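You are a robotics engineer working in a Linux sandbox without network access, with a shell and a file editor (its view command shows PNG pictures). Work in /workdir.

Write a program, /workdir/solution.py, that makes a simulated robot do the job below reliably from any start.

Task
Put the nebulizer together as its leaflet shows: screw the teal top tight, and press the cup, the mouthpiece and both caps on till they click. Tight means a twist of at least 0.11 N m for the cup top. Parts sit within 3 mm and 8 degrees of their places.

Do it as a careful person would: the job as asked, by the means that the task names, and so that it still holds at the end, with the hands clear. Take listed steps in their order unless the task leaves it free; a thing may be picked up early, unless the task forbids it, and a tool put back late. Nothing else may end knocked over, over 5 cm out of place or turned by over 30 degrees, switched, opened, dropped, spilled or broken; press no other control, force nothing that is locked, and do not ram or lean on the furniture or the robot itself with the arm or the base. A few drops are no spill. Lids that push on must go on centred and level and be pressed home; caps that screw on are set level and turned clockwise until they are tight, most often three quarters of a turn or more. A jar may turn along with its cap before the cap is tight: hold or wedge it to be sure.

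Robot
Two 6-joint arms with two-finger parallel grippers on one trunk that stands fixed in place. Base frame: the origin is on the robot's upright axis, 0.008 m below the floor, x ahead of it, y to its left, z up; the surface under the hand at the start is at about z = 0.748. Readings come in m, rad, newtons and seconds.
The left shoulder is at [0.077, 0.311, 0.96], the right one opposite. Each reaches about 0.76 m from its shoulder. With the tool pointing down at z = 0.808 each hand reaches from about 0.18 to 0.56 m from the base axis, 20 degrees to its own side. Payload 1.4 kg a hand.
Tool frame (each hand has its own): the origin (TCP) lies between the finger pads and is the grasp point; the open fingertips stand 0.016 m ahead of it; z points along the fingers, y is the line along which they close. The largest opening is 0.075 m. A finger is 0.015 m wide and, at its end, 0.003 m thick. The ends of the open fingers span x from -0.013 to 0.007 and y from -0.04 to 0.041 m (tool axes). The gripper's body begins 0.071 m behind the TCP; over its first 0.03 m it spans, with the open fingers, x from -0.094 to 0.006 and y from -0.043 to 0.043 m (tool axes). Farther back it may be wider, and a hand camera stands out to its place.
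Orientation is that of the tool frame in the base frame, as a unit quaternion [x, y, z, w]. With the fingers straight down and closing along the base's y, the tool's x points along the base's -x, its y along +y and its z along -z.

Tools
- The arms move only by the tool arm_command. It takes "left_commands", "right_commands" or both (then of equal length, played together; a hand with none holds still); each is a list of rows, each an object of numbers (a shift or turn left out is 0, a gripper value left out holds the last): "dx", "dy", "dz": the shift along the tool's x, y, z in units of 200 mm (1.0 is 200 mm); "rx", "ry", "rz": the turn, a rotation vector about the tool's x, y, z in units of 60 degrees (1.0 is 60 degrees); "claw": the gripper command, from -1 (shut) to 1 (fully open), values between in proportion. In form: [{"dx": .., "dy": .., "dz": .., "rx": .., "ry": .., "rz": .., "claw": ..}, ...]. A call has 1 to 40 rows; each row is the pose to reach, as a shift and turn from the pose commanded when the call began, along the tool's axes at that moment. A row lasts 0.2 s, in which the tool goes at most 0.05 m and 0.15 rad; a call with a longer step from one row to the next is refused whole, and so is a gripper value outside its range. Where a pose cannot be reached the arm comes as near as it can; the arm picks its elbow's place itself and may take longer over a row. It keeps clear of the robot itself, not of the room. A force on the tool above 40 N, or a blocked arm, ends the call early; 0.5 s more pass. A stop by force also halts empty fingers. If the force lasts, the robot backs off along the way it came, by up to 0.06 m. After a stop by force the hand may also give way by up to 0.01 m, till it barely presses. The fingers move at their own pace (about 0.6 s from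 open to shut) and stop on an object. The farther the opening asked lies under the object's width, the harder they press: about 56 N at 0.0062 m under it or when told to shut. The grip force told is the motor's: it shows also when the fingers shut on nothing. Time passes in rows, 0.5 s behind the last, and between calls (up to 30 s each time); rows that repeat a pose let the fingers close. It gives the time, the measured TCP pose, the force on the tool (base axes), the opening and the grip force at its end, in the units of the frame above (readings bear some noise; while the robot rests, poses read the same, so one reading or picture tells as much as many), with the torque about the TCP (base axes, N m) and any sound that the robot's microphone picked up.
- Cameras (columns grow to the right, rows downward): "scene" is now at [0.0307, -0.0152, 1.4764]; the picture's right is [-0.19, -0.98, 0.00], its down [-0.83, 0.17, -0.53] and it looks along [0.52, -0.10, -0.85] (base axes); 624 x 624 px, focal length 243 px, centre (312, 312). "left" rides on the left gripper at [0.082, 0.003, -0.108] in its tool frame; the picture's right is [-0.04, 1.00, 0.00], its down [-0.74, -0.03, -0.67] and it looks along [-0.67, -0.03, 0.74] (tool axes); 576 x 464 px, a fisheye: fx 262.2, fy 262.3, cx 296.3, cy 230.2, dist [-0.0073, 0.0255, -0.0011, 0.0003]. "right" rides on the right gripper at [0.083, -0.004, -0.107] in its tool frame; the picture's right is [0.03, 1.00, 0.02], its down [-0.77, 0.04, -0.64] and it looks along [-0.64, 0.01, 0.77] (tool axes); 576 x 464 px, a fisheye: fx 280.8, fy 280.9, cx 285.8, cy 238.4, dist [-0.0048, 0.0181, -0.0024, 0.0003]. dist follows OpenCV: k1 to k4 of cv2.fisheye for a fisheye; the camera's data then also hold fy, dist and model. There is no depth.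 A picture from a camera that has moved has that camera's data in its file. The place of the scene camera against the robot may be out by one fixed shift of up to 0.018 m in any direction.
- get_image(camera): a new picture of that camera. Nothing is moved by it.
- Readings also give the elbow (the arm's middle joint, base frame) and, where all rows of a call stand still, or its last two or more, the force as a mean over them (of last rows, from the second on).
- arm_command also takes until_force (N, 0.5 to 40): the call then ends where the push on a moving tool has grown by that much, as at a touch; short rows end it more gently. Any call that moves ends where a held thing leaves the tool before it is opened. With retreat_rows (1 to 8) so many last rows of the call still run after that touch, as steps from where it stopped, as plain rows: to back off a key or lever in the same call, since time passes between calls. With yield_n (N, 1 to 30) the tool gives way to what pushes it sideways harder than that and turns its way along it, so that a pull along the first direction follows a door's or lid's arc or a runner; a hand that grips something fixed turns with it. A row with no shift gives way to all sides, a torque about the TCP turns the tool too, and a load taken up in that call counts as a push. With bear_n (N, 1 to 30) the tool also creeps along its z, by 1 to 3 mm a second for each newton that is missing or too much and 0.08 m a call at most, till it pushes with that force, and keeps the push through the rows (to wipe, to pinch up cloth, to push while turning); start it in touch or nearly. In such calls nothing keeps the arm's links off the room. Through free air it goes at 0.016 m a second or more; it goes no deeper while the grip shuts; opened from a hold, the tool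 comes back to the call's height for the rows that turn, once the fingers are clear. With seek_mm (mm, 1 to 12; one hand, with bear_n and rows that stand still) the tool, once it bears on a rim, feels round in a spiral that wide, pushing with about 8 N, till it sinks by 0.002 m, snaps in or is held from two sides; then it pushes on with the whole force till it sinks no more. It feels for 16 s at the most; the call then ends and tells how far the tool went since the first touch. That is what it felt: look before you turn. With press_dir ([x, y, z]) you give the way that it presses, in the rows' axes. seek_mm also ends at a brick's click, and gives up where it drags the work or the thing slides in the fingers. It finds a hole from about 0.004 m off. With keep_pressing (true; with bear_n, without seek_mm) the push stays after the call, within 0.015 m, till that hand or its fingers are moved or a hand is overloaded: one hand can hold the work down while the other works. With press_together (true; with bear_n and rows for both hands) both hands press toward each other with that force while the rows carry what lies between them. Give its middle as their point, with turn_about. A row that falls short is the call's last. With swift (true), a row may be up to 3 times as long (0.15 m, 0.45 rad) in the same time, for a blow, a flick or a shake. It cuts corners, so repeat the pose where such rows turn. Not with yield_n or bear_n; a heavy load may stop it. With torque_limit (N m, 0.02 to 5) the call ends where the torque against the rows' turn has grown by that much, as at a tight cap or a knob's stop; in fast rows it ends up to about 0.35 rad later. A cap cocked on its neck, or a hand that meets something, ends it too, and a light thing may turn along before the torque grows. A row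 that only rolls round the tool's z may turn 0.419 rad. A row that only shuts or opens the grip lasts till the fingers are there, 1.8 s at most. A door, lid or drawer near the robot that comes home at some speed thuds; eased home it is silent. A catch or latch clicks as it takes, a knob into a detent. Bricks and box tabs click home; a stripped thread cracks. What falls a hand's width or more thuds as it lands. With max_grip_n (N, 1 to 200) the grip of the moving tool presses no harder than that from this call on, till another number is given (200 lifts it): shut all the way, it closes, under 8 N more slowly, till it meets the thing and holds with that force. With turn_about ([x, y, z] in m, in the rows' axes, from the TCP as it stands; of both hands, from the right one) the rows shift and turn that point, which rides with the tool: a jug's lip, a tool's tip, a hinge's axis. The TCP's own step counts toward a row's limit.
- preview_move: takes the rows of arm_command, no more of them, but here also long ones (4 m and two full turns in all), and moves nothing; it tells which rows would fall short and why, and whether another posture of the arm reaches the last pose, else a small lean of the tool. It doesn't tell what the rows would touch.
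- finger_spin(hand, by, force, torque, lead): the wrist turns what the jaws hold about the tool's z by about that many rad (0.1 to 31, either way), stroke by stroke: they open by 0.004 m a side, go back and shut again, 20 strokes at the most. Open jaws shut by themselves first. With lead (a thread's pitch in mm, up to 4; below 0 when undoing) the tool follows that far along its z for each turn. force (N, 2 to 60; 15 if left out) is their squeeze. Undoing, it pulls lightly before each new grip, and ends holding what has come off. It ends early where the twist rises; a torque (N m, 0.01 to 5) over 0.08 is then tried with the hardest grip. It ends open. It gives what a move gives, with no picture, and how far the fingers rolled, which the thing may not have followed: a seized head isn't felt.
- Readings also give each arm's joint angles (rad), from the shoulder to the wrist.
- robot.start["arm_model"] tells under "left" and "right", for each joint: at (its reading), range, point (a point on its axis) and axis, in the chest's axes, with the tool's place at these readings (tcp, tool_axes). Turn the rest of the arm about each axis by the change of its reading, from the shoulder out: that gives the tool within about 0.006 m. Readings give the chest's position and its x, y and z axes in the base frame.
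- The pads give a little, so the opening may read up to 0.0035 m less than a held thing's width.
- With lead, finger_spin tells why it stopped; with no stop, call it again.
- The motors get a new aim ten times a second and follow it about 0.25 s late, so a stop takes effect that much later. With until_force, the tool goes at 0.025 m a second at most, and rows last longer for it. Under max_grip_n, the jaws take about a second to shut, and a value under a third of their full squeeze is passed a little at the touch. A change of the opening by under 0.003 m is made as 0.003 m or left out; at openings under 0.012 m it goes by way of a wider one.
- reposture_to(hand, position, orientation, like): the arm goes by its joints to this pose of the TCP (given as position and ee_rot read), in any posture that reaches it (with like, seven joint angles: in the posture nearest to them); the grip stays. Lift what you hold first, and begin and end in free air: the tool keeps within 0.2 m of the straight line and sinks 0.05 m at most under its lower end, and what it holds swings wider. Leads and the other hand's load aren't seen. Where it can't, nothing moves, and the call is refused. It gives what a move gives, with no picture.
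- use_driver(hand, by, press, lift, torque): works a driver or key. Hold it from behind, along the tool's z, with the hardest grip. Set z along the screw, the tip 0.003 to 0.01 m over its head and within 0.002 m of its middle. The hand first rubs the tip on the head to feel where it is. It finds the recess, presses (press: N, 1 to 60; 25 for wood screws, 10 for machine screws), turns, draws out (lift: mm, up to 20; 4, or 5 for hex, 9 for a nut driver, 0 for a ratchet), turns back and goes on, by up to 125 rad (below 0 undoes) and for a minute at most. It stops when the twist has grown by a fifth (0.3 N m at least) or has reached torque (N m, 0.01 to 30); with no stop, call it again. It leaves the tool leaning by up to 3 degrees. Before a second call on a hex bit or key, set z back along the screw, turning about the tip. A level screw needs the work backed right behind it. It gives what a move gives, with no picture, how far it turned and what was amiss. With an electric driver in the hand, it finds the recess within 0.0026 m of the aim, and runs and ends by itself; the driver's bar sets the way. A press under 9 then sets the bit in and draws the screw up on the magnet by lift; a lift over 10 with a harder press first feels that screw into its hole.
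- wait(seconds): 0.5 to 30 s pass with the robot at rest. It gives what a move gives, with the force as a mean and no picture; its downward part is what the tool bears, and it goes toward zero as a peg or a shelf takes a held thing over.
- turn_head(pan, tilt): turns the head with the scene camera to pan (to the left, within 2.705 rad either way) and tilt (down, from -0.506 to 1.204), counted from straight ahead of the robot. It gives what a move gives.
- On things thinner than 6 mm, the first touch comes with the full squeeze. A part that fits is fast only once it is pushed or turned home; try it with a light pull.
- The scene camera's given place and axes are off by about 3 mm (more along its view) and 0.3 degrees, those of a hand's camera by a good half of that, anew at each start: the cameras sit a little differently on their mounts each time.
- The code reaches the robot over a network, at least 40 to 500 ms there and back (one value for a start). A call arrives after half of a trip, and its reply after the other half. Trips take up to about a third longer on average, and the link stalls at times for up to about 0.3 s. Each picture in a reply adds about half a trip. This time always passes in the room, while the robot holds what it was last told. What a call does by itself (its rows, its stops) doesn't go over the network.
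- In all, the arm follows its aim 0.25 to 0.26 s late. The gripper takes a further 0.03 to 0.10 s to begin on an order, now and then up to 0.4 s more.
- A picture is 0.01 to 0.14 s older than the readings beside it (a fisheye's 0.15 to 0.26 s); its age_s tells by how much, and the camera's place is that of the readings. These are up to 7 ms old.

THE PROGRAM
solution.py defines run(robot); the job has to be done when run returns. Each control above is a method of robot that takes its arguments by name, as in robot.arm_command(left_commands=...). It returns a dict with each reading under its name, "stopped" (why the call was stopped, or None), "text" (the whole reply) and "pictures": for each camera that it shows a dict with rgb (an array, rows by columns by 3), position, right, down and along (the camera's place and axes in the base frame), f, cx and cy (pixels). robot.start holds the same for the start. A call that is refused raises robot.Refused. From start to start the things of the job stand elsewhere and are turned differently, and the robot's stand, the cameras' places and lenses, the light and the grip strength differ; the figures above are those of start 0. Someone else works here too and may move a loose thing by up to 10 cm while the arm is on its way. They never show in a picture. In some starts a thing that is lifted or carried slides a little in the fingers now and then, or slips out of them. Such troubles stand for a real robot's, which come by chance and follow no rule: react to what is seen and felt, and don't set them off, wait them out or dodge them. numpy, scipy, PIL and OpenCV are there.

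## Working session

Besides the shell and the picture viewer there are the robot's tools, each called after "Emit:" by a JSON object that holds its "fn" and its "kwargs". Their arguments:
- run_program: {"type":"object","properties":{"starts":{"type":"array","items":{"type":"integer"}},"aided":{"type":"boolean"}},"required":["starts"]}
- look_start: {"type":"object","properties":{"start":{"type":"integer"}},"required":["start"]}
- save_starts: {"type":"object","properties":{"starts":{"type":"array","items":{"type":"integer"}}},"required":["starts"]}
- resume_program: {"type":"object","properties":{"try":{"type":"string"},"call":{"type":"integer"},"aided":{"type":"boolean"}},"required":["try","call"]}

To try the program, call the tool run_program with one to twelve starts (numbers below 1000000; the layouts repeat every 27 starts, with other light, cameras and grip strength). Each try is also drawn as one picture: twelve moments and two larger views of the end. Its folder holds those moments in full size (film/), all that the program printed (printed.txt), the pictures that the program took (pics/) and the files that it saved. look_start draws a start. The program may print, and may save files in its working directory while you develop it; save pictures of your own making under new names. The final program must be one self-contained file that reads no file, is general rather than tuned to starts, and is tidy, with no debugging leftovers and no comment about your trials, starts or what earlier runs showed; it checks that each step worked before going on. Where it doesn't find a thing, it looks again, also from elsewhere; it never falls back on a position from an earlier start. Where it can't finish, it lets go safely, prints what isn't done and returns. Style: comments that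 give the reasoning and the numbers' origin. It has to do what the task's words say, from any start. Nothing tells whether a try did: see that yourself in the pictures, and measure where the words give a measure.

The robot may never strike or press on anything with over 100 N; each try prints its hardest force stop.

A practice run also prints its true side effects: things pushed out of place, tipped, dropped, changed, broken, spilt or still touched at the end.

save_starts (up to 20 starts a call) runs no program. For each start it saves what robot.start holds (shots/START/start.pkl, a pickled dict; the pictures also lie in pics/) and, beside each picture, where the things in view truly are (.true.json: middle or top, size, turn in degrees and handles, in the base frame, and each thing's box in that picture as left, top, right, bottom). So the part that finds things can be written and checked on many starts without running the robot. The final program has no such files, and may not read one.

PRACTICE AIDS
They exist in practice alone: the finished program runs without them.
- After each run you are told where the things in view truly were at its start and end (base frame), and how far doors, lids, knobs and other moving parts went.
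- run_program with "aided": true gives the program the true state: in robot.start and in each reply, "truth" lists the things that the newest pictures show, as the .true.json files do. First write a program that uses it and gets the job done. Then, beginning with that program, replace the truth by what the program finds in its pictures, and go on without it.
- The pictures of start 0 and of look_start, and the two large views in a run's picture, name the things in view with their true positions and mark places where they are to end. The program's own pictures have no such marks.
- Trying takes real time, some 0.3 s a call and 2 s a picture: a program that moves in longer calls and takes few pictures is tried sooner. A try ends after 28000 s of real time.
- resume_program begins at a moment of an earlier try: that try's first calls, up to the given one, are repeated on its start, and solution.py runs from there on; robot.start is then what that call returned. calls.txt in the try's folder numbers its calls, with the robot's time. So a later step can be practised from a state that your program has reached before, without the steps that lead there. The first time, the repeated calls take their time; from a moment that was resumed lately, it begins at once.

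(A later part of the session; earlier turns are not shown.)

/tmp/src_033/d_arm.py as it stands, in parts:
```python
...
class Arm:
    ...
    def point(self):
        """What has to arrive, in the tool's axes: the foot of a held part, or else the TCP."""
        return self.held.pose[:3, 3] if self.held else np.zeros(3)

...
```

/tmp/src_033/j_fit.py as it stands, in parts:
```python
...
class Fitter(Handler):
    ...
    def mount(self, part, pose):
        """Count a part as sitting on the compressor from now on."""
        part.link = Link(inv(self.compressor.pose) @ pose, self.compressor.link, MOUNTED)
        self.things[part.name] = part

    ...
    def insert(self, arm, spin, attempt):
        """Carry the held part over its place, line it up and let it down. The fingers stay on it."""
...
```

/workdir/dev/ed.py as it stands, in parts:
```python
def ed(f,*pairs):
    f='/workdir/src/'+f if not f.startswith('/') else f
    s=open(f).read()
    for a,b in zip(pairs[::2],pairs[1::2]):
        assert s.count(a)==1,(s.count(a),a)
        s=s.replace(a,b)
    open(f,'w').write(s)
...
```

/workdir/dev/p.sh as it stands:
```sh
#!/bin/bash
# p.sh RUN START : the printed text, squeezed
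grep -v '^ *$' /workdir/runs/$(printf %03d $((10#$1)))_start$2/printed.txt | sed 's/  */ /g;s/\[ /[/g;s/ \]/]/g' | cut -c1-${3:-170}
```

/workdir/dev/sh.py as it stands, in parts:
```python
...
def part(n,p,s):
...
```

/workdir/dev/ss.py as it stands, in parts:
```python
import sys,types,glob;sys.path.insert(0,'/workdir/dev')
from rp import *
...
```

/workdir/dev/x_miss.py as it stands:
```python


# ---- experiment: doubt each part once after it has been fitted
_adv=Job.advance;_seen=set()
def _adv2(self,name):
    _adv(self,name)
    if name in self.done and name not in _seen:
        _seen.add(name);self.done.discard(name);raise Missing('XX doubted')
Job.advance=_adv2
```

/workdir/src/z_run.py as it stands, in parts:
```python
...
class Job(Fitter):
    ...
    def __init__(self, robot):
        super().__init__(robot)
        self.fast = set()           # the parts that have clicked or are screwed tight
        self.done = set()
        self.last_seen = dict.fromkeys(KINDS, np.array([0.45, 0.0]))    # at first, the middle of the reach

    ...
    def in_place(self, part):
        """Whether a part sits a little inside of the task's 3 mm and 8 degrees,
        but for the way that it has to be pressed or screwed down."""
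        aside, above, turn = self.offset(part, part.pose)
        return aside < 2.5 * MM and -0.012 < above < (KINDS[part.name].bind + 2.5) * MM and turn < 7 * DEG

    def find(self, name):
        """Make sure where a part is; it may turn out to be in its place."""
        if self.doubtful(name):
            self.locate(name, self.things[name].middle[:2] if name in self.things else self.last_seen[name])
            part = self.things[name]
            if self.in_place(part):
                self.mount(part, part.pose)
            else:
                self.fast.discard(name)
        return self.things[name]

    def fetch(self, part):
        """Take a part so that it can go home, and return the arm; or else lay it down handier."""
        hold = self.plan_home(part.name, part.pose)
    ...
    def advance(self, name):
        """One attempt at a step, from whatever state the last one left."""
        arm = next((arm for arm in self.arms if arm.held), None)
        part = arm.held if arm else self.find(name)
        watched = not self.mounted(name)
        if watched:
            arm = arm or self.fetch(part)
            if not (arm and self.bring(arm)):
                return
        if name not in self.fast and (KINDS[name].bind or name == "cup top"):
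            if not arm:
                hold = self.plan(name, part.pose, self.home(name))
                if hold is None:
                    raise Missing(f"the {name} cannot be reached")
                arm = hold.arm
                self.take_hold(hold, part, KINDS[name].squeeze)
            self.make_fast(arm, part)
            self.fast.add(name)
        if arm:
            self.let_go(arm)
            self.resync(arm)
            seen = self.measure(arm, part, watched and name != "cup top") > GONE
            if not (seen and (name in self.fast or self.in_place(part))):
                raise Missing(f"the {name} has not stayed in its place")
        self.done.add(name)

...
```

```bash
cd /workdir; cat src/e_bench.py; cat src/j_fit.py
```

```text
# -------------------------------------------------------- what is on the table

TABLE = 0.748
STEADY = (1.5, 1.5, 1.5, 0.2, 0.2, 0.2)      # what calibration leaves of a tool's error
PLATE_BLUE = (-0.4, 0.25, -0.2)


class Bench:
    """The arms' calibration and the places of all things, kept up by pictures.

    A Kalman filter holds both arms' errors, then the compressor's x, y and turn,
    and the scale of the set. Its frame is fixed to the work: the table is at
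    TABLE and the compressor starts where the head sees it. How high and where
    the robot really stands against them is measured as an error of its arms."""

    def __init__(self, robot):
        self.robot = robot
        self.arms = [Arm(robot, "left"), Arm(robot, "right")]
        self.state = np.r_[np.zeros(2 * len(Arm.ERRORS) + 3), 1]
        self.spread = np.diag(np.r_[Arm.ERRORS, Arm.ERRORS, 0, 0, 0, 0.05] ** 2)
        about_work = shift(0.55) @ rz(2 * DEG) @ shift(-0.55)
        for doubt in (shift(x=0.012), shift(y=0.012), shift(z=0.01), about_work):
            both = np.r_[np.ravel([np.r_[np.zeros(18), twist(inv(arm.base) @ doubt @ arm.base), np.zeros(6)]
                                   for arm in self.arms]), np.zeros(4)]
            self.spread += np.outer(both, both)
        self.scale, self.solids, self.things = 0.0, {}, {}
        self.compressor = self.things["compressor"] = Thing("compressor", None, Link(np.eye(4)))
        self.adopt()

    def other(self, arm):
        return self.arms[arm is self.arms[0]]

    @property
    def clicked(self):
        """Whether a click has been heard since the last call of listen."""
        return any(arm.clicked for arm in self.arms)

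    def listen(self):
        for arm in self.arms:
            arm.clicked = False

    def all_but(self, *names):
        return [thing for thing in self.things.values() if thing.name not in names]

    def adopt(self):
        """Hand the filter's state on to the arms and the things."""
        for arm, errors in zip(self.arms, self.state[:-4].reshape(2, -1)):
            arm.correct_by(errors)
        self.compressor.link.prior = shift(*self.state[-4:-2], TABLE) @ rz(self.state[-2])
        if abs(self.state[-1] - self.scale) > 0.001:
            self.scale = self.state[-1]
            self.solids = {"compressor": compressor_solid(self.scale)}
            self.solids.update(dict.fromkeys(TRAYS, tray_solid(self.scale)))
            self.solids.update({name: stands_solid(name, self.scale) for name in STANDS})
            self.solids.update({name: part_solid(kind, self.scale) for name, kind in KINDS.items()})
            for thing in self.all_but() + [arm.held for arm in self.arms if arm.held]:
                thing.solid = self.solids[thing.name]

    def loosen(self, metres):
        """Allow for the compressor having slid by about that much."""
        for k, sigma in ((-4, metres), (-3, metres), (-2, metres / 0.1)):
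            self.spread[k, k] += sigma ** 2

    def picture(self, arm):
        """A new view of a hand's camera, placed by the calibration."""
        view = View(self.robot.get_image(camera=arm.side)["pictures"][arm.side])
        view.arm, view.read, view.grey = arm, arm.read, arm.grey
        view.tool = Link(arm.pose, give=STEADY)
        view.link = Link(arm.mount, view.tool)
        other = self.other(arm)
        view.blockers = [(Thing(arm.side, arm.shape(arm.opening, camera=False), view.tool), 1.0 * MM),
                         (Thing(other.side, other.shape(other.opening), Link(other.pose)), 2.0 * MM)]
        return view

    def check_mount(self, arm):
        """The camera sits some millimetres off its told place: measure it on the fingers."""
        view = self.picture(arm)
        fingers = [Thing(sign, Solid(finger_loft(sign), creases_above=1),
                         Link(shift(y=sign * arm.opening / 2), view.tool)) for sign in (1, -1)]
        view.link = Link(arm.mount, view.tool, (1.5, 1.5, 2.5, 0.15, 0.15, 0.15))
        view.blockers = [(Thing("rail", Hulls([box((-96, 8), (-70, 70), (-80, -46)) * MM]), view.tool), 0)]
        snap(view.link, [view], fingers, fingers, 20)
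        refine([view.link], [view], fingers, fingers)
        if min(line.support() for line in outlines([view], fingers, fingers)) > 0.5:
            arm.mount = view.link.local

    def mismatch(self, view, state, seen):
        """The tool by the filter's state against the tool as seen on the compressor."""
        seen = frame(seen[:3, :3], seen[:3, 3] * state[-1])
        tool = shift(*state[-4:-2], TABLE) @ rz(state[-2]) @ seen @ inv(view.arm.mount)
        return twist(inv(tool) @ view.arm.true(view.read, state[:-4].reshape(2, -1)[self.arms.index(view.arm)]))

    def linearise(self, view, state, seen):
        miss = self.mismatch(view, state, seen)
        return miss, np.array([self.mismatch(view, state + 1e-6 * step, seen) - miss
                               for step in np.eye(len(state))]).T / 1e-6

    def camera_on_compressor(self, view):
        seen = inv(self.compressor.pose) @ view.link.pose
        return frame(seen[:3, :3], seen[:3, 3] / self.scale)

    def fit_on_compressor(self, view, start, give):
        """Shift the view until the compressor fits; returns the support and the tool's pose."""
        tool, target, others = view.tool, [self.compressor], self.all_but()
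        steady, tool.prior, tool.give = tool.give, start, give
        snap(tool, [view], target, others, 14)
        tool.settle()
        tool.give = 6 * steady
        information = refine([tool], [view], target, others, (5, 4, 3, 2, 1.5)) / np.outer(tool.give, tool.give)
        tool.settle()
        tool.give = steady
        return Outline(view, self.compressor, others).support(), tool.pose, information

    def compressor_fits(self, view, expected):
        """Fits of the compressor: first where it is expected, then farther afield."""
        yield self.fit_on_compressor(view, expected, 2 * view.tool.give)
        here = self.compressor.pose
        rests = [shift(z=TABLE) @ rz(self.state[-2] + turn * DEG) for turn in range(-40, 41, 4)]
        # Before calibration, scale, table and arm together can make it look 15 % off in size.
        for farther in (0,) if view.arm.calibrated else (0, 0.07, -0.07, 0.14, -0.14):
            view.tool.prior = start = shift(*farther * (expected @ view.arm.mount - here)[:3, 3]) @ expected
            for pose in search(self.compressor.solid, None, rests, [view], here[:2, 3], 0.14, 4 * MM, (), keep=4):
                yield self.fit_on_compressor(view, here @ inv(pose) @ start, 4 * view.tool.give)

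    def register(self, view):
        """Calibrate on the compressor in this view. True if that worked, False
        if it is not to be found, None if too little of it can show."""
        tool, share = view.tool, Outline(view, self.compressor, self.all_but()).share
        # A part of the outline will do to follow it, but not to find it.
        if share < (0.3 if view.arm.calibrated else 0.75):
            return None
        fits = []
        for fit in self.compressor_fits(view, tool.pose):
            fits.append(fit)
            if fit[0] > 0.62 or share < 0.6:
                break
        support, tool.prior, information = max(fits, key=lambda fit: fit[0])
        if support > 0.55:
            noise = inv(information + np.eye(6)) + np.diag(tool.give ** 2)
            seen, state = self.camera_on_compressor(view), self.state
            for turn in range(3):
                miss, slope = self.linearise(view, state, seen)
                # Six standard deviations off: somebody has moved the compressor.
                if turn == 0 and miss @ inv(slope @ self.spread @ slope.T + noise) @ miss > 60:
                    self.loosen(0.05)
                gain = self.spread @ slope.T @ inv(slope @ self.spread @ slope.T + noise)
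                state = self.state + gain @ (slope @ (state - self.state) - miss)
            self.state, self.spread = state, self.spread - gain @ slope @ self.spread
            self.adopt()
            view.arm.calibrated = True
        tool.prior = view.arm.true(view.read)
        return support > 0.55

    def spot_compressor(self):
        """Find the compressor from the head, which is good to about 12 mm."""
        view = View(self.robot.get_image(camera="scene")["pictures"]["scene"])
        solid, best = self.solids["compressor"], (0.0, None)
        rests = [shift(z=TABLE) @ rz(turn * DEG) for turn in range(0, 360, 6)]
        for pose in search(solid, PLATE_BLUE, rests, [view], (0.52, 0), 0.4, 5 * MM, (), keep=8):
            thing = Thing("compressor", solid, Link(pose, give=(8, 8, 0, 0, 0, 3)))
            # Moving the camera along its line of sight stands in for the unknown scale.
            sight = thing.middle - view.told[:3, 3]
            zoom = Link(shift(*view.told[:3, 3]) @ rz(bearing(sight)) @ ry(angle_between(sight, UP)),
                        give=(0, 0, 50, 0, 0, 0))
            view.link = Link(inv(zoom.pose) @ view.told, zoom)
            refine([thing.link, zoom], [view], [thing], (), (4, 3, 2, 2))
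            # The body is the same either way round; the white sockets on the blue plate tell which.
            plate = at_height(grid((0, 0), 40, 10).reshape(-1, 2) * [1.8, 1], PLATE)
            sockets = np.array([FILTER_SOCKET + (72,), VIAL_SOCKET + (72,), CUP_SOCKET + (75,)])
            pixels = (view.project(carry(thing.pose, points * self.scale * MM)) for points in (plate, sockets))
            blue, ringed = (likeness(view.tints(each), PLATE_BLUE).mean() for each in pixels)
            score = Outline(view, thing).support() * min(1, 5 * blue) * (1 - 0.3 * ringed / (blue + 1e-6))
            best = max(best, (score, thing.pose), key=lambda pair: pair[0])
        if best[0] > 0.3:
            self.state[-4:-1] = *best[1][:2, 3], bearing(best[1][:2, 0])
            self.loosen(0.015 * any(arm.calibrated for arm in self.arms))
            self.adopt()
        return best[0] > 0.3

    def floor_at(self, point):
        """The height of what a part at this point would rest on."""
        tops = [(tray, (85, 75), FLOOR) for tray in TRAYS] + [("compressor", (88, 58), PLATE)]
        under = [top for name, half, top in tops if name in self.things
                 and (abs(carry(inv(self.things[name].pose), point)[:2]) < np.array(half) * self.scale * MM).all()]
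        return TABLE + self.scale * MM * max(under, default=0)

    def rests(self, name, attitudes, floor):
        """The poses in which a part lies in these attitudes, its middle over the origin."""
        solid, poses = self.solids[name], []
        for laid in attitudes:
            laid = shift(*-carry(laid, solid.middle)[:2], floor - carry(laid, solid.corners)[:, 2].min()) @ laid
            round_about = not KINDS[name].spout and abs(laid[2, 2]) > 0.99
            poses += [rz(turn * DEG) @ laid for turn in range(0, 1 if round_about else 360, 10)]
        return poses

    def fitted(self, name, pose, views, give):
        """A thing moved from this pose onto the nearest edges."""
        thing = Thing(name, self.solids[name], Link(pose))
        refine([thing.hinge(give)], views, [thing], self.all_but(), (4, 3, 2, 1.5))
        thing.fix()
        return thing

    def followed(self, name, pose, views, give, reach):
        """A thing moved from this pose onto the best edges within reach."""
        thing = Thing(name, self.solids[name], Link(pose))
        follow(thing.hinge(give), views, thing, self.all_but(), reach)
        thing.fix()
        return thing

    def evidence(self, thing, views):
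        """The edges' support for a thing, lessened where its colour is wrong
        or little of it shows."""
        lines = outlines(views, [thing], self.all_but())
        if not lines:
            return 0.0
        shares = np.array([line.share for line in lines])
        if thing.name not in KINDS:
            return shares @ [line.support() for line in lines] / (shares.sum() + 0.1)
        support = shares @ [line.salience() for line in lines] / (shares.sum() + 0.1 * len(views))
        tints = np.vstack([line.view.tints((line.pixels - 3 * line.across)[line.rim]) for line in lines])
        return support * min(1, 0.3 + 1.5 * likeness(tints, KINDS[thing.name].colour).sum() / (len(tints) + 1))

    def find_tray(self, name, views, centre):
        """Find the tray near a point; its floor then serves as the camera's grey."""
        rests = [shift(z=TABLE) @ rz(turn * DEG) for turn in range(0, 180, 4)]
        poses = search(self.solids[name], None, rests, views, centre, 0.18, 4 * MM, [self.compressor], keep=4)
        found = [self.followed(name, pose, views, (6, 6, 1, 0, 0, 3), 14)
                 for pose in poses if norm((pose - self.compressor.pose)[:2, 3]) > 0.12]
        tray = max(found, key=lambda thing: self.evidence(thing, views), default=None)
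        if tray is None or self.evidence(tray, views) < 0.4:
            return None
        self.things[tray.name] = tray
        floor = carry(tray.pose, at_height(grid((0, 0), 0.06, 0.008).reshape(-1, 2), FLOOR * MM))
        for view in views:
            colours = sample(view.smooth, view.project(floor[view.shows(floor, self.all_but())]))
            if len(colours) > 30:
                view.grey = view.arm.grey = np.log(np.median(colours, 0) + 10)
        return tray

    def align(self, views, things):
        """Take out what calibration leaves, so that the views agree on these things."""
        pivots = [thing.hinge(resting_give(thing.name)) for thing in things]
        parts = [thing for thing in things if thing.name not in TRAYS]
        for view in views:
            # A tray's rim is four close edges: too easy to snap to the wrong one.
            snap(view.tool, [view], parts + [self.compressor], self.all_but(), 8)
        refine(pivots + [view.tool for view in views], views, things + [self.compressor], self.all_but())
        for thing in things:
            thing.fix()


# ---------------------------------------------------------------- fitting parts

LEAD = 3 * MM       # of the cup's thread, which takes two turns and a half
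TIGHT_SEAT = 110.6  # the height in mm of the cup top's foot when it is tight
TWIST = 0.14        # N m beyond the joints' friction: a quarter over the 0.11 that is asked
# Grip times width. The pads slip at about 0.6 of it, 0.33 N m, which spares the thread.
SCREW_GRIP = 0.55


class Fitter(Handler):
    """Puts the parts in their places and makes them fast."""

    def offset(self, part, pose):
        """How far a part at this pose is from home: sideways, upward, and turned."""
        at = inv(self.home(part.name)) @ pose
        turn = norm(twist(at)[3:]) if KINDS[part.name].spout else angle_between(at[:3, 2], UP)
        return norm(carry(at, UP * part.solid.middle[2])[:2]), at[2, 3], turn

    def mount(self, part, pose):
        """Count a part as sitting on the compressor from now on."""
        part.link = Link(inv(self.compressor.pose) @ pose, self.compressor.link, MOUNTED)
        self.things[part.name] = part

    def post_watcher(self, arm, tool, point, distance):
        """Have the other hand look at a point across this hand's own line of sight."""
        watcher = self.other(arm)
        facing, sight = self.facing(watcher, point), bearing(point[:2] - (tool @ arm.mount)[:2, 3])
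        swing = min((wrap(sight + side * 80 * DEG - facing) for side in (1, -1)), key=abs)
        points = point + box((-0.025, 0.025), (-0.025, 0.025), (-0.03, 0, 0.02))
        before = self.compressor.pose
        self.travel(watcher, self.viewpoint(watcher, points, facing + swing, 20 * DEG, distance, [tool]), WIDEST)
        if self.look(watcher).registered is False or norm((self.compressor.pose - before)[:2, 3]) > 0.01:
            raise Trouble("the compressor is no longer where it was")

    def insert(self, arm, spin, attempt):
        """Carry the held part over its place, line it up and let it down. The fingers stay on it."""
        part, kind = arm.held, KINDS[arm.held.name]
        entry = kind.entry * self.scale * MM

        def tool_at(height):
            return shift(z=height) @ self.home(part.name) @ spin @ inv(part.pose)

        self.park(self.other(arm))
        self.travel(arm, tool_at(entry + HOVER))
        # A new attempt is watched from a new place, in case the view was at fault.
        self.post_watcher(arm, tool_at(entry), self.home(part.name)[:3, 3] + entry * UP, 0.22 + 0.03 * attempt)
        for height, across in ((0.012, 1.5), (0.005, 0.8)):
            self.track(arm)
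            arm.settle(tool_at(entry + height), across * MM, 2.5 * MM)
        self.track(arm)
        enough = min(kind.bind * self.scale + 3, (kind.bind + kind.entry) * self.scale / 2) * MM
        self.listen()
        self.lower(arm, tool_at(0), entry, enough)
        above = 0.0
        if not self.clicked:
            # Little of the part shows now. It is the height that tells that it has gone in.
            self.measure(arm, part, watched=True)
            aside, above, turn = self.offset(part, arm.pose @ part.pose @ inv(spin))
            if aside > 5 * MM or above > enough + 1 * MM or turn > 10 * DEG:
                raise Trouble(f"the {part.name} has not gone into its place")
        self.mount(part, shift(z=max(above, 0)) @ self.home(part.name) @ spin)
        arm.held = None

    def press(self, arm, part):
        """Push harder and harder until it clicks. A fit takes up to 25 N, and
        the joints' friction swallows about a sixth of the push."""
        rest = arm.sent
        # Near 30 N the soft arm lags so far that the robot calls it blocked, and relaxes it.
        with suppress(Stopped):
            for _ in range(7):
                if not self.clicked:
                    arm.play([arm.pushing(5, carry(inv(arm.pose), part.pose[:3, 3]))] * 2, pace=0.25)
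                    dbg('p', _ * 5 + 5, (arm.read - rest)[:3, 3] * 1e3, arm.force)
            arm.play([rest], pace=0.5)
        if self.clicked:
            part.link.prior[2, 3] = KINDS[part.name].seat * self.scale * MM

    def swing_range(self, hold, top):
        """How far the hand can swing about the cup's axis, clockwise and the other way."""
        cloud = self.obstacles(*(name for name, kind in KINDS.items() if kind.socket == CUP_SOCKET))
        hand = hold.arm.shape(hold.width + SPREAD)

        def free(angle):
            pose = top.pose @ rz(angle) @ hold.grasp
            return hold.arm.ease(pose) > 0.2 and self.clearance(hand, pose, cloud) > 0.012

        return [max(itertools.takewhile(free, way * np.arange(0, 76, 5) * DEG), key=abs, default=0.0)
                for way in (-1, 1)]

    def swing_of(self, hold, top):
        return bearing((inv(top.pose) @ hold.arm.pose @ inv(hold.grasp))[:2, 0])

    def stroke(self, hold, top, end):
        """Turn the gripped top until the hand is swung to end or the twist stops it.
        Returns the angle turned, and whether it was stopped."""
        arm, start, stopped = hold.arm, self.swing_of(hold, top), False
        angles = np.linspace(0, end - start, 2 + int(abs(end - start) / (4 * DEG)))[1:]
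        # 4 mm too low bears on the thread with about 2 N.
        arc = [shift(z=-4 * MM) @ arm.reading_for(about(top.pose[:3, 3], rz(angle)) @ arm.pose) for angle in angles]
        try:
            arm.play(arc + arc[-1:], torque_limit=TWIST)
        except Stopped as why:
            stopped = "torque" in str(why)
            if not stopped:
                raise
        angle = self.swing_of(hold, top) - start
        top.link.prior = shift(z=LEAD * angle / (2 * np.pi)) @ top.link.prior
        dbg('stroke', start / DEG, angle / DEG, stopped, 'T', arm.torque, 'F', arm.force, 'w', arm.opening * 1e3)
        return angle, stopped

    def regrip(self, hold, top, swing):
        """Open, swing the hand back about the top, measure both and grip again."""
        arm = hold.arm
        arm.open(hold.width + SPREAD)
        dbg('opened', twist(inv(arm.sent) @ arm.read) * np.repeat([1e3, 1 / DEG], 3))
        arc = [arm.reading_for(shift(z=3 * MM) @ top.pose @ rz(angle) @ hold.grasp)
               for angle in np.linspace(self.swing_of(hold, top), swing, 25)]
        arm.play(arc + arc[-1:])
        dbg('swung', twist(inv(arm.sent) @ arm.read) * np.repeat([1e3, 1 / DEG], 3))
        self.confirm(arm, top)
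        arm.settle(top.pose @ rz(swing) @ hold.grasp, 1.5 * MM, 1.5 * MM)
        self.shut_on(hold, top, SCREW_GRIP / hold.width)

    def screw(self, arm, top):
        """Turn the top clockwise, stroke by stroke, until the twist stops two
        strokes in a row. The hand cannot reach it straight from above, so it
        swings about the cup's axis instead of its own."""
        hold, total, stops = arm.hold, 0.0, 0
        self.park(self.other(arm))
        last, first = self.swing_range(hold, top)
        self.shut_on(hold, top, SCREW_GRIP / hold.width)
        for _ in range(40):
            angle, stopped = self.stroke(hold, top, last)
            total, stops = total - angle, stops + 1 if stopped else 0
            if (stops > 1 and -angle < 30 * DEG) or total > 9 * np.pi:
                break
            self.regrip(hold, top, first)
        if stops and top.link.local[2, 3] < (TIGHT_SEAT * self.scale + 2.5) * MM:
            return
        # Stiff too high up, it is cocked on its thread: take it off for a new start.
        total = 2 * np.pi * ((KINDS[top.name].seat * self.scale * MM - top.link.local[2, 3]) / LEAD + 0.4)
        for _ in range(int(total / max(first - last, 0.5)) + 1):
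            self.regrip(hold, top, last)
            self.stroke(hold, top, first)
        top.fix()
        raise Trouble(f"the {top.name} has not run down its thread")
```

```bash
cd /workdir; dev/p.sh 42 244 200 | grep -n -A14 "mouthpiece: XX" | head -40; for s in 244 264; do dev/p.sh 42 $s 200 | grep  -E "find |XX"; done
```

```text
204:mouthpiece: XX doubted
205-[672] TROUBLE step
206-[683] find mouthpiece 0.31 [548.71 -125.18 902.85] 1.0
207-[683] == mouthpiece None
208-[683] detour 4.45
209-[686] ms [0.25 0.53 0.75] [-0.6 -0.8 0.3] [0.7 -0.3 -0.1 0.4 -0.5 -1.8] E -11.0 18.6 137.9 t1 y-150 T 0.4 -21.6 138.2 t1 y2
210-[695] exposure 0.98 0.98
211-[696] ms [0.35 0.57 0.77] [-0. 0.4 -0.1] [-0.3 1.1 -0.1 -0.1 0.8 3.5] E -12.0 17.9 137.8 t2 y-147 T 0.4 -21.6 138.2 t1 y2
212-[700] grip 25.5 26.59 54.2
213- !709 None ['heard: pop']
214-[731] lowered 21 rubs 0 stalled 6.58 [-2.39 -1.69 -4.79] T 44.4 -224.2 15.0 t35 y31
215-[747] find mouthpiece 0.38 [262.61 -90.4 760.6] 0.8
216-[747] == mouthpiece ('right', 49, 54, 11.1)
217-[750] ms [0.39 0.62 0.62] [-0.3 1.7 1.7] [0. -0.6 -0.1 0.5 -0.1 0.4] E 50.5 -268.2 -11.1 t36 y-15 T 49.4 -267.2 -9.2 t37 y-15
218-[754] exposure 1.0 1.0
[22] find mist baffle 0.54 [571.41 89.97 773.06] 1.0
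[22] find filter cap 0.45 [503.94 202.02 766.56] 1.0
[22] find saline vial 0.43 [574.7 154.94 770.24] 1.0
[22] find air filter 0.38 [509.79 133.04 763.83] 1.0
[39] find valve cap 0.56 [510.15 -216.8 758.65] 1.0
[39] find cup top 0.39 [424.18 -417.56 765.41] 1.0
[39] find mouthpiece 0.31 [490.13 -298.92 774.3] 1.0
[39] find medicine cup 0.24 [430.06 -256.53 769.96] 0.0
air filter: XX doubted
[100] find air filter 0.36 [580.5 -41.14 818.2] 1.0
filter cap: XX doubted
[171] find filter cap 0.46 [579.58 -41.86 821.2] 1.0
saline vial: XX doubted
[245] find saline vial 0.27 [531.17 -24.84 824.88] 1.0
[251] find saline vial 0.34 [531.34 -25.12 824.88] 1.0
[259] find valve cap 0.55 [510.26 -217.48 758.86] 1.0
[259] find cup top 0.41 [423.81 -418.45 766.01] 1.0
[259] find mouthpiece 0.28 [489.16 -299.51 775.75] 1.0
[259] find medicine cup 0.26 [429.9 -257.09 770.29] -0.0
[265] find medicine cup 0.28 [430.13 -257.02 770.74] 0.0
[321] find medicine cup 0.51 [329.59 -103.25 767.4] 0.0
medicine cup: XX doubted
[416] find medicine cup 0.34 [529.17 -129.71 836.79] 1.0
mist baffle: XX doubted
[480] find mist baffle 0.38 [529.85 -129.47 852.56] 1.0
cup top: XX doubted
[599] find cup top 0.41 [529.41 -129.06 873.6] 1.0
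[607] find valve cap 0.55 [510.06 -217.39 758.73] 1.0
[607] find mouthpiece 0.27 [488.93 -299.35 775.51] 1.0
[613] find mouthpiece 0.35 [489.77 -298.91 775.06] 1.0
mouthpiece: XX doubted
[683] find mouthpiece 0.31 [548.71 -125.18 902.85] 1.0
[747] find mouthpiece 0.38 [262.61 -90.4 760.6] 0.8
valve cap: XX doubted
[896] find valve cap 0.51 [520.97 -146.16 928.16] 1.0
[970] find valve cap 0.54 [519.42 -146.91 927.95] 1.0
[22] find mist baffle 0.54 [587.94 222.79 772.75] 1.0
[22] find filter cap 0.46 [532.42 212.77 766.56] 1.0
[22] find saline vial 0.4 [571.05 267.49 770.19] 1.0
[22] find air filter 0.21 [576.73 229.64 756.94] 0.0
[39] find valve cap 0.59 [528.88 -177.89 758.49] 1.0
[39] find cup top 0.43 [470.66 -365.4 767.37] 1.0
[39] find mouthpiece 0.35 [498.76 -253.55 774.77] 1.0
[39] find medicine cup 0.32 [451. -213.38 770.65] 0.0
[39] find filter cap 0.26 [441.26 -206. 771.74] 0.0
[39] find air filter 0.21 [493.03 -306.74 755.88] 0.0
[48] find mist baffle 0.54 [587.76 222.11 772.81] 1.0
[48] find filter cap 0.5 [532.33 212.08 766.71] 1.0
[48] find saline vial 0.4 [571.21 266.72 770.13] 1.0
[48] find air filter 0.28 [551.56 177.35 764.25] 1.0
[54] find air filter 0.33 [551.7 176.86 764.55] 1.0
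air filter: XX doubted
[122] find air filter 0.38 [585.09 11.02 818.26] 1.0
filter cap: XX doubted
[202] find filter cap 0.49 [585.13 10.76 820.2] 1.0
saline vial: XX doubted
[270] find saline vial 0.34 [535.83 26.64 824.15] 1.0
medicine cup: XX doubted
[362] find medicine cup 0.39 [540.04 -77.29 835.94] 1.0
mist baffle: XX doubted
[425] find mist baffle 0.36 [539.53 -76.77 851.89] 1.0
cup top: XX doubted
[550] find cup top 0.46 [540.08 -77.27 872.21] 1.0
mouthpiece: XX doubted
[619] find mouthpiece 0.33 [559. -73.64 902.18] 1.0
[681] find mouthpiece 0.45 [265.43 -74.75 759.9] 0.8
valve cap: XX doubted
[837] find valve cap 0.48 [515.31 -105.96 925.74] 1.0
```

```bash
cd /workdir; cat > /tmp/e.py <<'EOF'
import sys; sys.path.insert(0,'/workdir/dev')
from ed import *
ed('z_run.py',
'''        self.fast = set()           # the parts that have clicked or are screwed tight
''','''        self.fast = {}              # the parts that have clicked or are tight, with their poses on the compressor
''',
'''            part = self.things[name]
            if self.in_place(part):
                self.mount(part, part.pose)
            else:
                self.fast.discard(name)
''','''            part = self.things[name]
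            if name in self.fast and norm((part.pose - self.compressor.pose @ self.fast[name])[:3, 3]) < 0.015:
                # It cannot have turned since, whichever way it seems to point. Pulling at it would lift the compressor.
                self.mount(part, self.compressor.pose @ self.fast[name])
            elif self.in_place(part):
                self.mount(part, part.pose)
            else:
                self.fast.pop(name, None)
''',
'''            self.fast.add(name)
''','''            self.fast[name] = part.link.local
''')
EOF
python3 /tmp/e.py; cat dev/ed.py; grep -n "class Link" -A45 src/*.py | head -80; grep -n "self.fast" src/*.py
```

```text
def ed(f,*pairs):
    f='/workdir/src/'+f if not f.startswith('/') else f
    s=open(f).read()
    for a,b in zip(pairs[::2],pairs[1::2]):
        assert s.count(a)==1,(s.count(a),a)
        s=s.replace(a,b)
    open(f,'w').write(s)
def cut(f,a,b,new):
    """replace from marker a up to (not including) marker b (None: end of file)"""
    f='/workdir/src/'+f if not f.startswith('/') else f
    s=open(f).read();assert s.count(a)==1,(s.count(a),a);i=s.index(a);j=len(s) if b is None else s.index(b,i+1)
    open(f,'w').write(s[:i]+new+s[j:])
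src/a_base.py:115:class Link:
src/a_base.py-116-    """A pose on a parent link. A fit may move it; give holds the standard
src/a_base.py-117-    deviations (mm, then degrees) of that move along and about its own axes."""
src/a_base.py-118-
src/a_base.py-119-    def __init__(self, local, parent=None, give=(0,) * 6):
src/a_base.py-120-        self.prior, self.parent = local, parent
src/a_base.py-121-        self.give = np.array(give) * np.repeat([MM, DEG], 3)
src/a_base.py-122-        self.moved = np.zeros(6)
src/a_base.py-123-
src/a_base.py-124-    @property
src/a_base.py-125-    def local(self):
src/a_base.py-126-        return self.prior @ motion(self.moved * self.give) if self.moved.any() else self.prior
src/a_base.py-127-
src/a_base.py-128-    @property
src/a_base.py-129-    def pose(self):
src/a_base.py-130-        return self.local if self.parent is None else self.parent.pose @ self.local
src/a_base.py-131-
src/a_base.py-132-    def settle(self):
src/a_base.py-133-        self.prior, self.moved = self.local, np.zeros(6)
src/a_base.py-134-
src/a_base.py-135-    def hangs_on(self, link):
src/a_base.py-136-        return self is link or (self.parent is not None and self.parent.hangs_on(link))
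src/a_base.py-137-
src/a_base.py-138-
src/a_base.py-139-# -------------------------------------------------------------------- solids
src/a_base.py-140-
src/a_base.py-141-class Hulls:
src/a_base.py-142-    """A body made of convex pieces, for sight lines and clearances."""
src/a_base.py-143-
src/a_base.py-144-    def __init__(self, clouds):
src/a_base.py-145-        planes = [np.unique(ConvexHull(c).equations.round(6), axis=0) for c in clouds]
src/a_base.py-146-        most = max(map(len, planes))
src/a_base.py-147-        self.planes = np.array([np.resize(p, (most, 4)) for p in planes], np.float32).transpose(1, 0, 2)
src/a_base.py-148-        self.corners = np.vstack(clouds)
src/a_base.py-149-        self.low, self.high = self.corners.min(0), self.corners.max(0)
src/a_base.py-150-        self.middle = (self.low + self.high) / 2
src/a_base.py-151-        self.radius = norm(self.corners - self.middle, axis=1).max()
src/a_base.py-152-
src/a_base.py-153-    def sides(self, points):
src/a_base.py-154-        """How far the points lie outside of each plane: plane x piece x point."""
src/a_base.py-155-        return self.planes[..., :3] @ points.T.astype(np.float32) + self.planes[..., 3:]
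src/a_base.py-156-
src/a_base.py-157-    def gap(self, points, most):
src/a_base.py-158-        """The clearance to the nearest of the points, counted up to most."""
src/a_base.py-159-        near = points[((points > self.low - most) & (points < self.high + most)).all(1)]
src/a_base.py-160-        return min(most, float(self.sides(near).max(0).min())) if len(near) else most
src/z_run.py:14:        self.fast = {}              # the parts that have clicked or are tight, with their poses on the compressor
src/z_run.py:35:            if name in self.fast and norm((part.pose - self.compressor.pose @ self.fast[name])[:3, 3]) < 0.015:
src/z_run.py:37:                self.mount(part, self.compressor.pose @ self.fast[name])
src/z_run.py:41:                self.fast.pop(name, None)
src/z_run.py:99:        if name not in self.fast and (KINDS[name].bind or name == "cup top"):
src/z_run.py:107:            self.fast[name] = part.link.local
src/z_run.py:112:            if not (seen and (name in self.fast or self.in_place(part))):
```

```bash
cd /workdir; cat src/i_hands.py; grep -n "KINDS = " -A32 src/b_shapes.py
```

```text
# ------------------------------------------------------- taking and leaving parts

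IN_HAND = np.array([2, 0.4, 2, 1, 2.5, 5])      # the pads leave a part free to slide and pitch, and to roll
AT_REST = np.array([1.5, 1.5, 0.5, 1, 1, 3])
MOUNTED = np.array([0.5, 0.5, 1.5, 1, 1, 3])


class Handler(Planner):
    """Takes parts, measures them and lets them down."""

    def measure(self, arm, part, watched=False, carried=False):
        """Fit the hand and a part to a new picture, and to one of the other hand
        if that is watching. Returns the evidence for the part."""
        views = [self.picture(each) for each in (arm, self.other(arm))[:1 + watched]]
        local, at_home = part.link.local, watched or self.mounted(part.name)
        spun = [1] * 5 + [bool(KINDS[part.name].spout)]
        if part is arm.held:
            pivot = Link(local @ arm.hold.pinch, views[0].tool, IN_HAND * spun)
        else:
            give = MOUNTED * spun if at_home else AT_REST
            pivot = Link(shift(*carry(local, part.solid.middle)), part.link.parent, give)
        twin = Thing(part.name, part.solid, Link(inv(pivot.local) @ local, pivot))
        if part is arm.held and part.name == "air filter":
            twin.solid = squashed_filter(self.scale, arm.hold.pinch, arm.opening / arm.hold.width + 0.03)
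        others = self.all_but(part.name) + [twin]
        marks = [thing for thing in self.all_but(part.name, *TRAYS)
                 if (self.mounted(thing.name) if at_home else norm(thing.middle - twin.middle) < 0.3)]
        for view in views:
            view.tool.give = 2 * view.tool.give
            standing = marks + [twin] * (part is not arm.held)
            snap(view.tool, [view], standing, others, 16)
            refine([view.tool], [view], standing, others)
        line = Outline(views[-1], self.compressor, others)
        # From down among the parts it shows at a grazing angle, with weaker edges.
        shown, backed = (0.3, 0.4) if at_home else (0.6, 0.3)
        if line.share > shown and line.support() < backed:
            raise Trouble("the compressor is no longer where it was")
        if watched:
            views[1].blockers[1][0].link = views[0].tool
        follow(pivot, views, twin, others, 16)
        if carried and min(self.evidence(twin, [view]) for view in views) < FOUND:
            self.follow_slide(twin, views, others)
        refine([view.tool for view in views] + [pivot] + [thing.link for thing in marks if thing.link.give.any()],
               views, marks + [twin], others)
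        part.link.settle()
        part.link.prior = pivot.local @ twin.link.local
        for view in views:
            view.arm.trim = view.tool.pose @ inv(view.arm.true(view.read))
        dbg('ms', np.array([self.evidence(twin, [v]) for v in views] + [line.share, line.support()]), *[(v.tool.moved[:3] * 3).round(1) for v in views], (pivot.moved * pivot.give / np.repeat([MM, DEG], 3)).round(1), own(twin, self), tru(part.name, self))
        draw(views, [twin] + marks, others, twin)
        return self.evidence(twin, views)

    def follow_slide(self, twin, views, others):
        """Search three times as wide for a part that may have slid in the fingers.
        So wide a search finds something anyhow: it counts only if it is clearly better."""
        pivot = twin.link.parent
        give, near, evidence = pivot.give, pivot.local, self.evidence(twin, views)
        pivot.give = give * [3, 1, 3, 1, 3, 3]
        follow(pivot, views, twin, others, 40)
        pivot.settle()
        pivot.give = give
        dbg('slide', evidence, self.evidence(twin, views), twist(inv(near) @ pivot.local) / np.repeat([MM, DEG], 3))
        if self.evidence(twin, views) < evidence + 0.05:
            pivot.prior = near

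    def exposure(self, arm, part):
        """The share of a part's outline that other things leave open to a hand's camera."""
        arm.lens.link, arm.lens.blockers = Link(arm.pose @ arm.mount), []
        return Outline(arm.lens, part, self.all_but()).share

    def confirm(self, arm, part):
        """Measure a part that is about to be gripped."""
        if self.measure(arm, part) < GONE:
            raise Missing(f"the {part.name} is no longer where it was")

    def track(self, arm):
        """Measure the held part with both cameras."""
        if self.measure(arm, arm.held, watched=True, carried=True) < GONE:
            raise Trouble(f"the {arm.held.name} is not to be made out in the fingers")

    def shut_on(self, hold, part, newtons):
        arm = hold.arm
        arm.hold = hold
        try:
            arm.grip(newtons)
        except Stopped:
            # The robot may take a part that yields to the first finger for a lost one.
            arm.grip(newtons)
        dbg('grip', arm.opening * 1e3, hold.width * 1e3, LOG.log[-1][2][arm.side + '_gripper_force'])
        # The foam filter gives a quarter of its width.
        if not 0.55 * hold.width < arm.opening < hold.width + 2.5 * MM:
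            raise Missing(f"the fingers missed the {part.name}")

    def take_hold(self, hold, part, newtons):
        """Come down on a part from above, looking at it on the way, and grip it."""
        arm = hold.arm
        above = carry(part.pose, part.solid.skin)[:, 2].max() + 0.03 - (part.pose @ hold.grasp)[2, 3]
        self.grasps_tried.append(part.pose @ hold.grasp)
        self.park(self.other(arm))
        self.travel(arm, shift(z=above) @ part.pose @ hold.grasp, hold.width + hold.spread)
        self.confirm(arm, part)
        from_above = self.exposure(arm, part)
        for share in (0.6, 0.3, 0):
            arm.settle(shift(z=share * above) @ part.pose @ hold.grasp, (1.2 + share) * MM, (1.2 + 10 * share) * MM)
        dbg('exposure', from_above, self.exposure(arm, part))
        # From so low down, a neighbour may hide the part.
        if self.exposure(arm, part) > 0.75 * from_above:
            self.confirm(arm, part)
            arm.settle(part.pose @ hold.grasp, 1.2 * MM, 1.2 * MM)
        self.shut_on(hold, part, newtons)

    def pick(self, hold, part):
        arm = hold.arm
        self.take_hold(hold, part, KINDS[part.name].squeeze)
        # The pads give about 1.3 mm. If that does not show, they have also caught
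        # something else, such as a tray's 2 mm rim, and would lift it along.
        if arm.opening > hold.width + 0.2 * MM:
            self.tried["caught"] += 1
            raise Missing(f"the fingers have caught more than the {part.name}")
        # The pads have brought the part's axis into their middle plane.
        pinch = inv(arm.pose) @ part.pose @ hold.pinch
        pinch = shift(pinch[0, 3], 0, pinch[2, 3]) @ ry(np.arctan2(pinch[0, 2], pinch[2, 2]))
        part.link = Link(pinch @ inv(hold.pinch))
        arm.held = self.things.pop(part.name)
        self.withdraw(arm)

    def lower(self, arm, goal, entry, enough):
        """Let the held part down toward a goal, past a rim at entry above it.
        Where it stays higher than enough, rub it about with a push of a few
        newtons until it drops in."""
        stalled, rubs = 0.0, 0
        for _ in range(50):
            miss = arm.miss(goal)
            height = -miss[2]
            # Friction alone can hold the arm through 15 mm of command, but then next to no force shows.
            stuck = stalled > max(6, 20 - 3 * arm.force[2]) * MM
            if height < 1.5 * MM or (stuck and (height < enough or rubs == 3)):
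                break
            if stuck:
                rubs, step = rubs + 1, 0.0
                turns = np.linspace(0, 6 * np.pi, 30)
                circles = (1.5 + rubs) * MM * np.sin(turns / 6)[:, None] * np.c_[np.cos(turns), np.sin(turns)]
                arm.play([arm.sidestep(miss[:2] + circle) for circle in circles])
            else:
                step = 2 * MM if height > entry - 3 * MM else min(4 * MM, height)
                # Just over the rim it waits until it is lined up.
                if abs(height - entry - 1.5 * MM) < 2.5 * MM and norm(miss[:2]) > 1.0 * MM:
                    step = 0.0
                arm.play([shift(z=-step) @ arm.sidestep(0.7 * miss[:2] * (norm(miss[:2]) > 0.4 * MM))])
            stalled = max(0.0, stalled + step - 1.3 * (height + arm.miss(goal)[2]))
        dbg('lowered', _, 'rubs', rubs, 'stalled', stalled * 1e3, arm.miss(goal) * 1e3, tru(arm.held.name, self))

    def let_go(self, arm):
        arm.held = arm.hold = None
        # Take off about half of the push, or the hand would jump as the fingers open.
        if arm.force[2] > 3:
            arm.play([shift(z=min(arm.force[2], 10) * MM) @ arm.sent], pace=0.05)
        arm.open(arm.opening + RELEASE + 4 * MM)
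        self.withdraw(arm)

    def set_down(self, arm, poses):
        """Put the held part on the table, in the first of these poses that the hand reaches."""
        part = arm.held
        # A part that sits deep in the fingers lets their tips reach the table first. That does no harm.
        for slack, pose in itertools.product((4 * MM, 15 * MM), poses):
            spin = self.best_spin(arm, shift(z=slack) @ pose)
            if spin is not None:
                self.park(self.other(arm))
                self.travel(arm, shift(z=0.03) @ pose @ spin @ inv(part.pose))
                # Aim 5 mm too low, so that it is the table that ends the move.
                self.lower(arm, shift(z=-5 * MM) @ pose @ spin @ inv(part.pose), -0.01, 0.05)
                part.link, part.evidence = Link(arm.pose @ part.pose), 0.0
                self.things[part.name] = part
                return self.let_go(arm)
        raise Trouble(f"the {part.name} cannot be put down")
36:KINDS = {
37-    "air filter": Kind(
38-        profile=((9.7, 0.6), (9.7, 25.3), (0, 25.3)), height=26,
39-        grips=((10, 1, 25),), rests=tilted(90), colour=(0.03, -0.05, 0),
40-        socket=FILTER_SOCKET, seat=61, entry=13.5, squeeze=15),
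41-    "filter cap": Kind(
42-        profile=((17.05, 0.4), (17.05, 31.3), (0, 31.3)), height=32,
43-        grips=((17, 1, 31),), rests=tilted(90), colour=(0.02, -0.01, -0.45),
44-        socket=FILTER_SOCKET, seat=61, entry=26, onto="air filter", bind=3, cap=True),
45-    "saline vial": Kind(
46-        profile=((6.7, 0.4), (6.7, 34.2), (2.9, 39.3), (0, 39.3)), height=50,
47-        grips=((7, 1, 34),), rests=tilted(90), colour=(0.3, 0.04, -0.3),
48-        socket=VIAL_SOCKET, seat=61, entry=13.5, squeeze=15, tab=True),
49-    "medicine cup": Kind(
50-        profile=((7.8, 0.3), (7.8, 15.9), (16.1, 15.9), (20, 21.8), (19.85, 55.8), (16.85, 55.8), (16.85, 22)),
51-        height=56, grips=((20, 22, 55), (8, 1, 15.5)), rests=tilted(90, 180), colour=(0.03, -0.01, 0.05),
52-        socket=CUP_SOCKET, seat=65, entry=16, bind=4),
53-    "mist baffle": Kind(
54-        profile=((7.7, 0.4), (7.7, 23.3), (14.1, 23.3), (14.1, 23.8), (5.8, 26.2), (5.8, 45.5), (0, 45.5)),
55-        height=46, grips=((6, 27, 45.5),), rests=tilted(75, 111), colour=(-0.55, 0.45, -0.6),
56-        socket=CUP_SOCKET, seat=87, entry=16, onto="medicine cup", squeeze=25),
57-    "cup top": Kind(
58-        profile=((24.1, 0.2), (24.1, 12), (13.9, 27), (10.3, 27), (10.3, 41.6), (7.2, 41.6), (7.2, 30)),
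59-        height=42, grips=((10.5, 28, 41.5), (24, 1, 12)), rests=tilted(115, 180), colour=(-0.85, 0.03, -0.7),
60-        socket=CUP_SOCKET, seat=118, entry=3, onto="medicine cup"),
61-    "mouthpiece": Kind(
62-        profile=((14.05, 0.3), (14.05, 42.2), (10.4, 42.2), (10.4, 49.8), (7.5, 49.8), (7.5, 42)), height=50,
63-        grips=((14, 1, 42), (10.5, 42.5, 49.5)), rests=tilted(90, -90) + (rx(38 * DEG), rx(170 * DEG)),
64-        colour=(0.04, -0.04, -0.05), socket=CUP_SOCKET, seat=138.5, entry=14, onto="cup top", bind=9,
65-        spout=((8, 26.1, 8.8, 8.5), (56.2, 37.7, 13.55, 4.2))),
66-    "valve cap": Kind(
67-        profile=((14.4, 0.6), (14.4, 15.3), (0, 15.3)), height=16,
68-        grips=((14.5, 1, 15),), rests=tilted(90), colour=(-0.58, -0.48, -0.55),
```

```bash
cd /workdir; dev/mk.sh x_miss.py; cat dev/mk.sh; cat dev/final.sh; cat dev/x_drop.py; wc -l solution.py
```

```text
2283 solution.py
#!/bin/bash
# build a development solution.py: sources + optional experiment + logging tail
cd /workdir; cat src/[a-z]_*.py ${1:+dev/$1} dev/tail.py > solution.py; python -c "import ast;ast.parse(open('solution.py').read())"; wc -l solution.py
#!/bin/bash
cd /workdir; cat src/[a-z]_*.py | grep -vE '^\s*(dbg|draw)\(|#DEV' > solution.py
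python - <<'P'
import ast,re,builtins,collections
s=open('solution.py').read();t=ast.parse(s);words=collections.Counter(re.findall(r'\w+',re.sub(r'""".*?"""|#[^\n]*','',s,flags=re.S)))
defs=set()
for n in ast.walk(t):
    if isinstance(n,(ast.FunctionDef,ast.ClassDef)): defs.add(n.name)
    elif isinstance(n,ast.Name) and isinstance(n.ctx,ast.Store): defs.add(n.id)
    elif isinstance(n,ast.arg): defs.add(n.arg)
    elif isinstance(n,ast.alias): defs.add(n.asname or n.name)
    elif isinstance(n,ast.ExceptHandler) and n.name: defs.add(n.name)
print('undefined',{n.id for n in ast.walk(t) if isinstance(n,ast.Name)}-defs-set(dir(builtins)))
print('once',[d for d in defs if words[d]<2])
print('attr never read',{n.attr for n in ast.walk(t) if isinstance(n,ast.Attribute) and isinstance(n.ctx,ast.Store)}-{n.attr for n in ast.walk(t) if isinstance(n,ast.Attribute) and isinstance(n.ctx,ast.Load)})
for f in ast.walk(t):
    if isinstance(f,ast.FunctionDef):
        N=[n for n in ast.walk(f) if isinstance(n,ast.Name)];u=({n.id for n in N if isinstance(n.ctx,ast.Store)}|{a.arg for a in f.args.args})-{n.id for n in N if isinstance(n.ctx,ast.Load)}-{'_','self'}
        if u: print('unused in',f.name,u)
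print(s.count('\n'),'lines; over 120:',sum(len(l)>120 for l in s.split('\n')))
P


# ---- experiment: let go of parts on purpose, to test the recovery
_pick=Handler.pick;_dropped=set()
def _pick_drop(self,hold,part):
    _pick(self,hold,part)
    h=int(self.robot.start['pictures']['scene']['rgb'].sum());i=list(KINDS).index(part.name)
    if i>=2*(h%4) and part.name not in _dropped:
        _dropped.add(part.name);arm=hold.arm;held,arm.held=arm.held,None
        if (h//4+i)%2: arm.play([shift(-0.07,0.03*arm.mirror,0.02)@arm.sent]*2)
        arm.open(arm.opening+0.012);arm.grip(15);arm.held=held;dbg('DROPPED',part.name,arm.opening*1e3)
        arm.play([arm.sent])
Handler.pick=_pick_drop
2283 solution.py
```

Emit:
{"fn": "run_program", "kwargs": {"starts": [264,244], "aided": true}}

```text
start 264: the program ran to its end; ended at 1350 s after 799 calls; force stops 0; side effects: none; picture: runs/043_start264/film.png
truly, at the start (base frame, m): nebulizer compressor middle [0.545, -0.029, 0.785], turned -107.0 degrees; air filter middle [0.551, 0.18, 0.762], turned -104.0 degrees; saline vial middle [0.57, 0.269, 0.774], turned -71.0 degrees; mist baffle middle [0.587, 0.224, 0.772], turned 98.0 degrees; filter cap middle [0.532, 0.214, 0.765], turned -59.0 degrees; medicine cup middle [0.451, -0.211, 0.769], turned 131.0 degrees; cup top middle [0.471, -0.362, 0.766], turned 159.0 degrees; mouthpiece middle [0.498, -0.251, 0.773], turned 161.0 degrees; valve cap middle [0.529, -0.175, 0.758], turned 45.0 degrees; nebulizer cup tray middle [0.47, -0.221, 0.756], turned -109.0 degrees
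truly, at the end (base frame, m): nebulizer compressor middle [0.546, -0.029, 0.785], turned -107.0 degrees; saline vial middle [0.537, 0.029, 0.827], turned -76.0 degrees; mist baffle middle [0.539, -0.075, 0.85], turned 64.0 degrees; filter cap middle [0.585, 0.014, 0.819], turned -92.0 degrees; medicine cup middle [0.539, -0.075, 0.834], turned -64.0 degrees; cup top middle [0.539, -0.075, 0.871], turned 126.0 degrees; mouthpiece middle [0.52, -0.07, 0.9], turned -105.0 degrees; valve cap middle [0.54, -0.075, 0.924], turned 25.0 degrees; nebulizer cup tray middle [0.468, -0.221, 0.756], turned -109.0 degrees; nebulizer filter tray middle [0.577, 0.221, 0.755], turned -95.0 degrees

start 244: the program ran to its end; ended at 1530 s after 798 calls; force stops 0; side effects: none; picture: runs/043_start244/film.png
truly, at the start (base frame, m): nebulizer compressor middle [0.548, -0.08, 0.784], turned -112.0 degrees; air filter middle [0.527, 0.138, 0.761], turned -22.0 degrees; saline vial middle [0.592, 0.157, 0.773], turned -138.0 degrees; mist baffle middle [0.587, 0.093, 0.771], turned 171.0 degrees; filter cap middle [0.524, 0.206, 0.764], turned 100.0 degrees; medicine cup middle [0.434, -0.25, 0.768], turned 108.0 degrees; cup top middle [0.423, -0.409, 0.765], turned 31.0 degrees; mouthpiece middle [0.492, -0.294, 0.773], turned 152.0 degrees; valve cap middle [0.516, -0.213, 0.757], turned 74.0 degrees; nebulizer cup tray middle [0.47, -0.26, 0.755], turned -118.0 degrees
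truly, at the end (base frame, m): nebulizer compressor middle [0.549, -0.08, 0.784], turned -112.0 degrees; saline vial middle [0.544, -0.021, 0.827], turned -158.0 degrees; mist baffle middle [0.539, -0.126, 0.85], turned 154.0 degrees; filter cap middle [0.591, -0.04, 0.819], turned 66.0 degrees; medicine cup middle [0.539, -0.125, 0.834], turned -155.0 degrees; cup top middle [0.539, -0.125, 0.871], turned 40.0 degrees; mouthpiece middle [0.52, -0.118, 0.901], turned -111.0 degrees; valve cap middle [0.539, -0.125, 0.924], turned 35.0 degrees; nebulizer cup tray middle [0.468, -0.26, 0.755], turned -119.0 degrees; nebulizer filter tray middle [0.561, 0.161, 0.754], turned -107.0 degrees
```

```bash
cd /workdir; for s in 244 264; do dev/p.sh 43 $s 160 | grep  -E "XX|pop|Not done|assembled|TROUBLE" | grep -v "TROUBLE step" | tr '\n' ';'; echo; done; dev/mk.sh x_drop.py; cat dev/f.sh
```

```text
air filter: XX doubted;filter cap: XX doubted;saline vial: XX doubted;[372] TROUBLE bring;medicine cup: XX doubted;mist baffle: XX doubted;cup top: XX doubted;mouthpiece: XX doubted;valve cap: XX doubted;The nebulizer is assembled.;
air filter: XX doubted;filter cap: XX doubted;saline vial: XX doubted;medicine cup: XX doubted;[449] TROUBLE take_hold;mist baffle: XX doubted;cup top: XX doubted;mouthpiece: XX doubted;valve cap: XX doubted;The nebulizer is assembled.;
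2287 solution.py
#!/bin/bash
# finds and troubles of the last N runs, after the survey
for d in $(ls -d /workdir/runs/* | tail -$1); do echo "## ${d##*/}"; grep -E "find |DROPPED|^[a-z ]+: |Trace|Error|Stopped|assembled|Not done" $d/printed.txt | grep -vE '^\[(22|39)\]' | cut -c1-70| sed -E 's/ \[ *-?[0-9]+\..*//; s/^\[[0-9]+\] (find )?//; s/^[a-z ]+: /! /' | tr '\n' ';' | cut -c1-1500; echo; done
```

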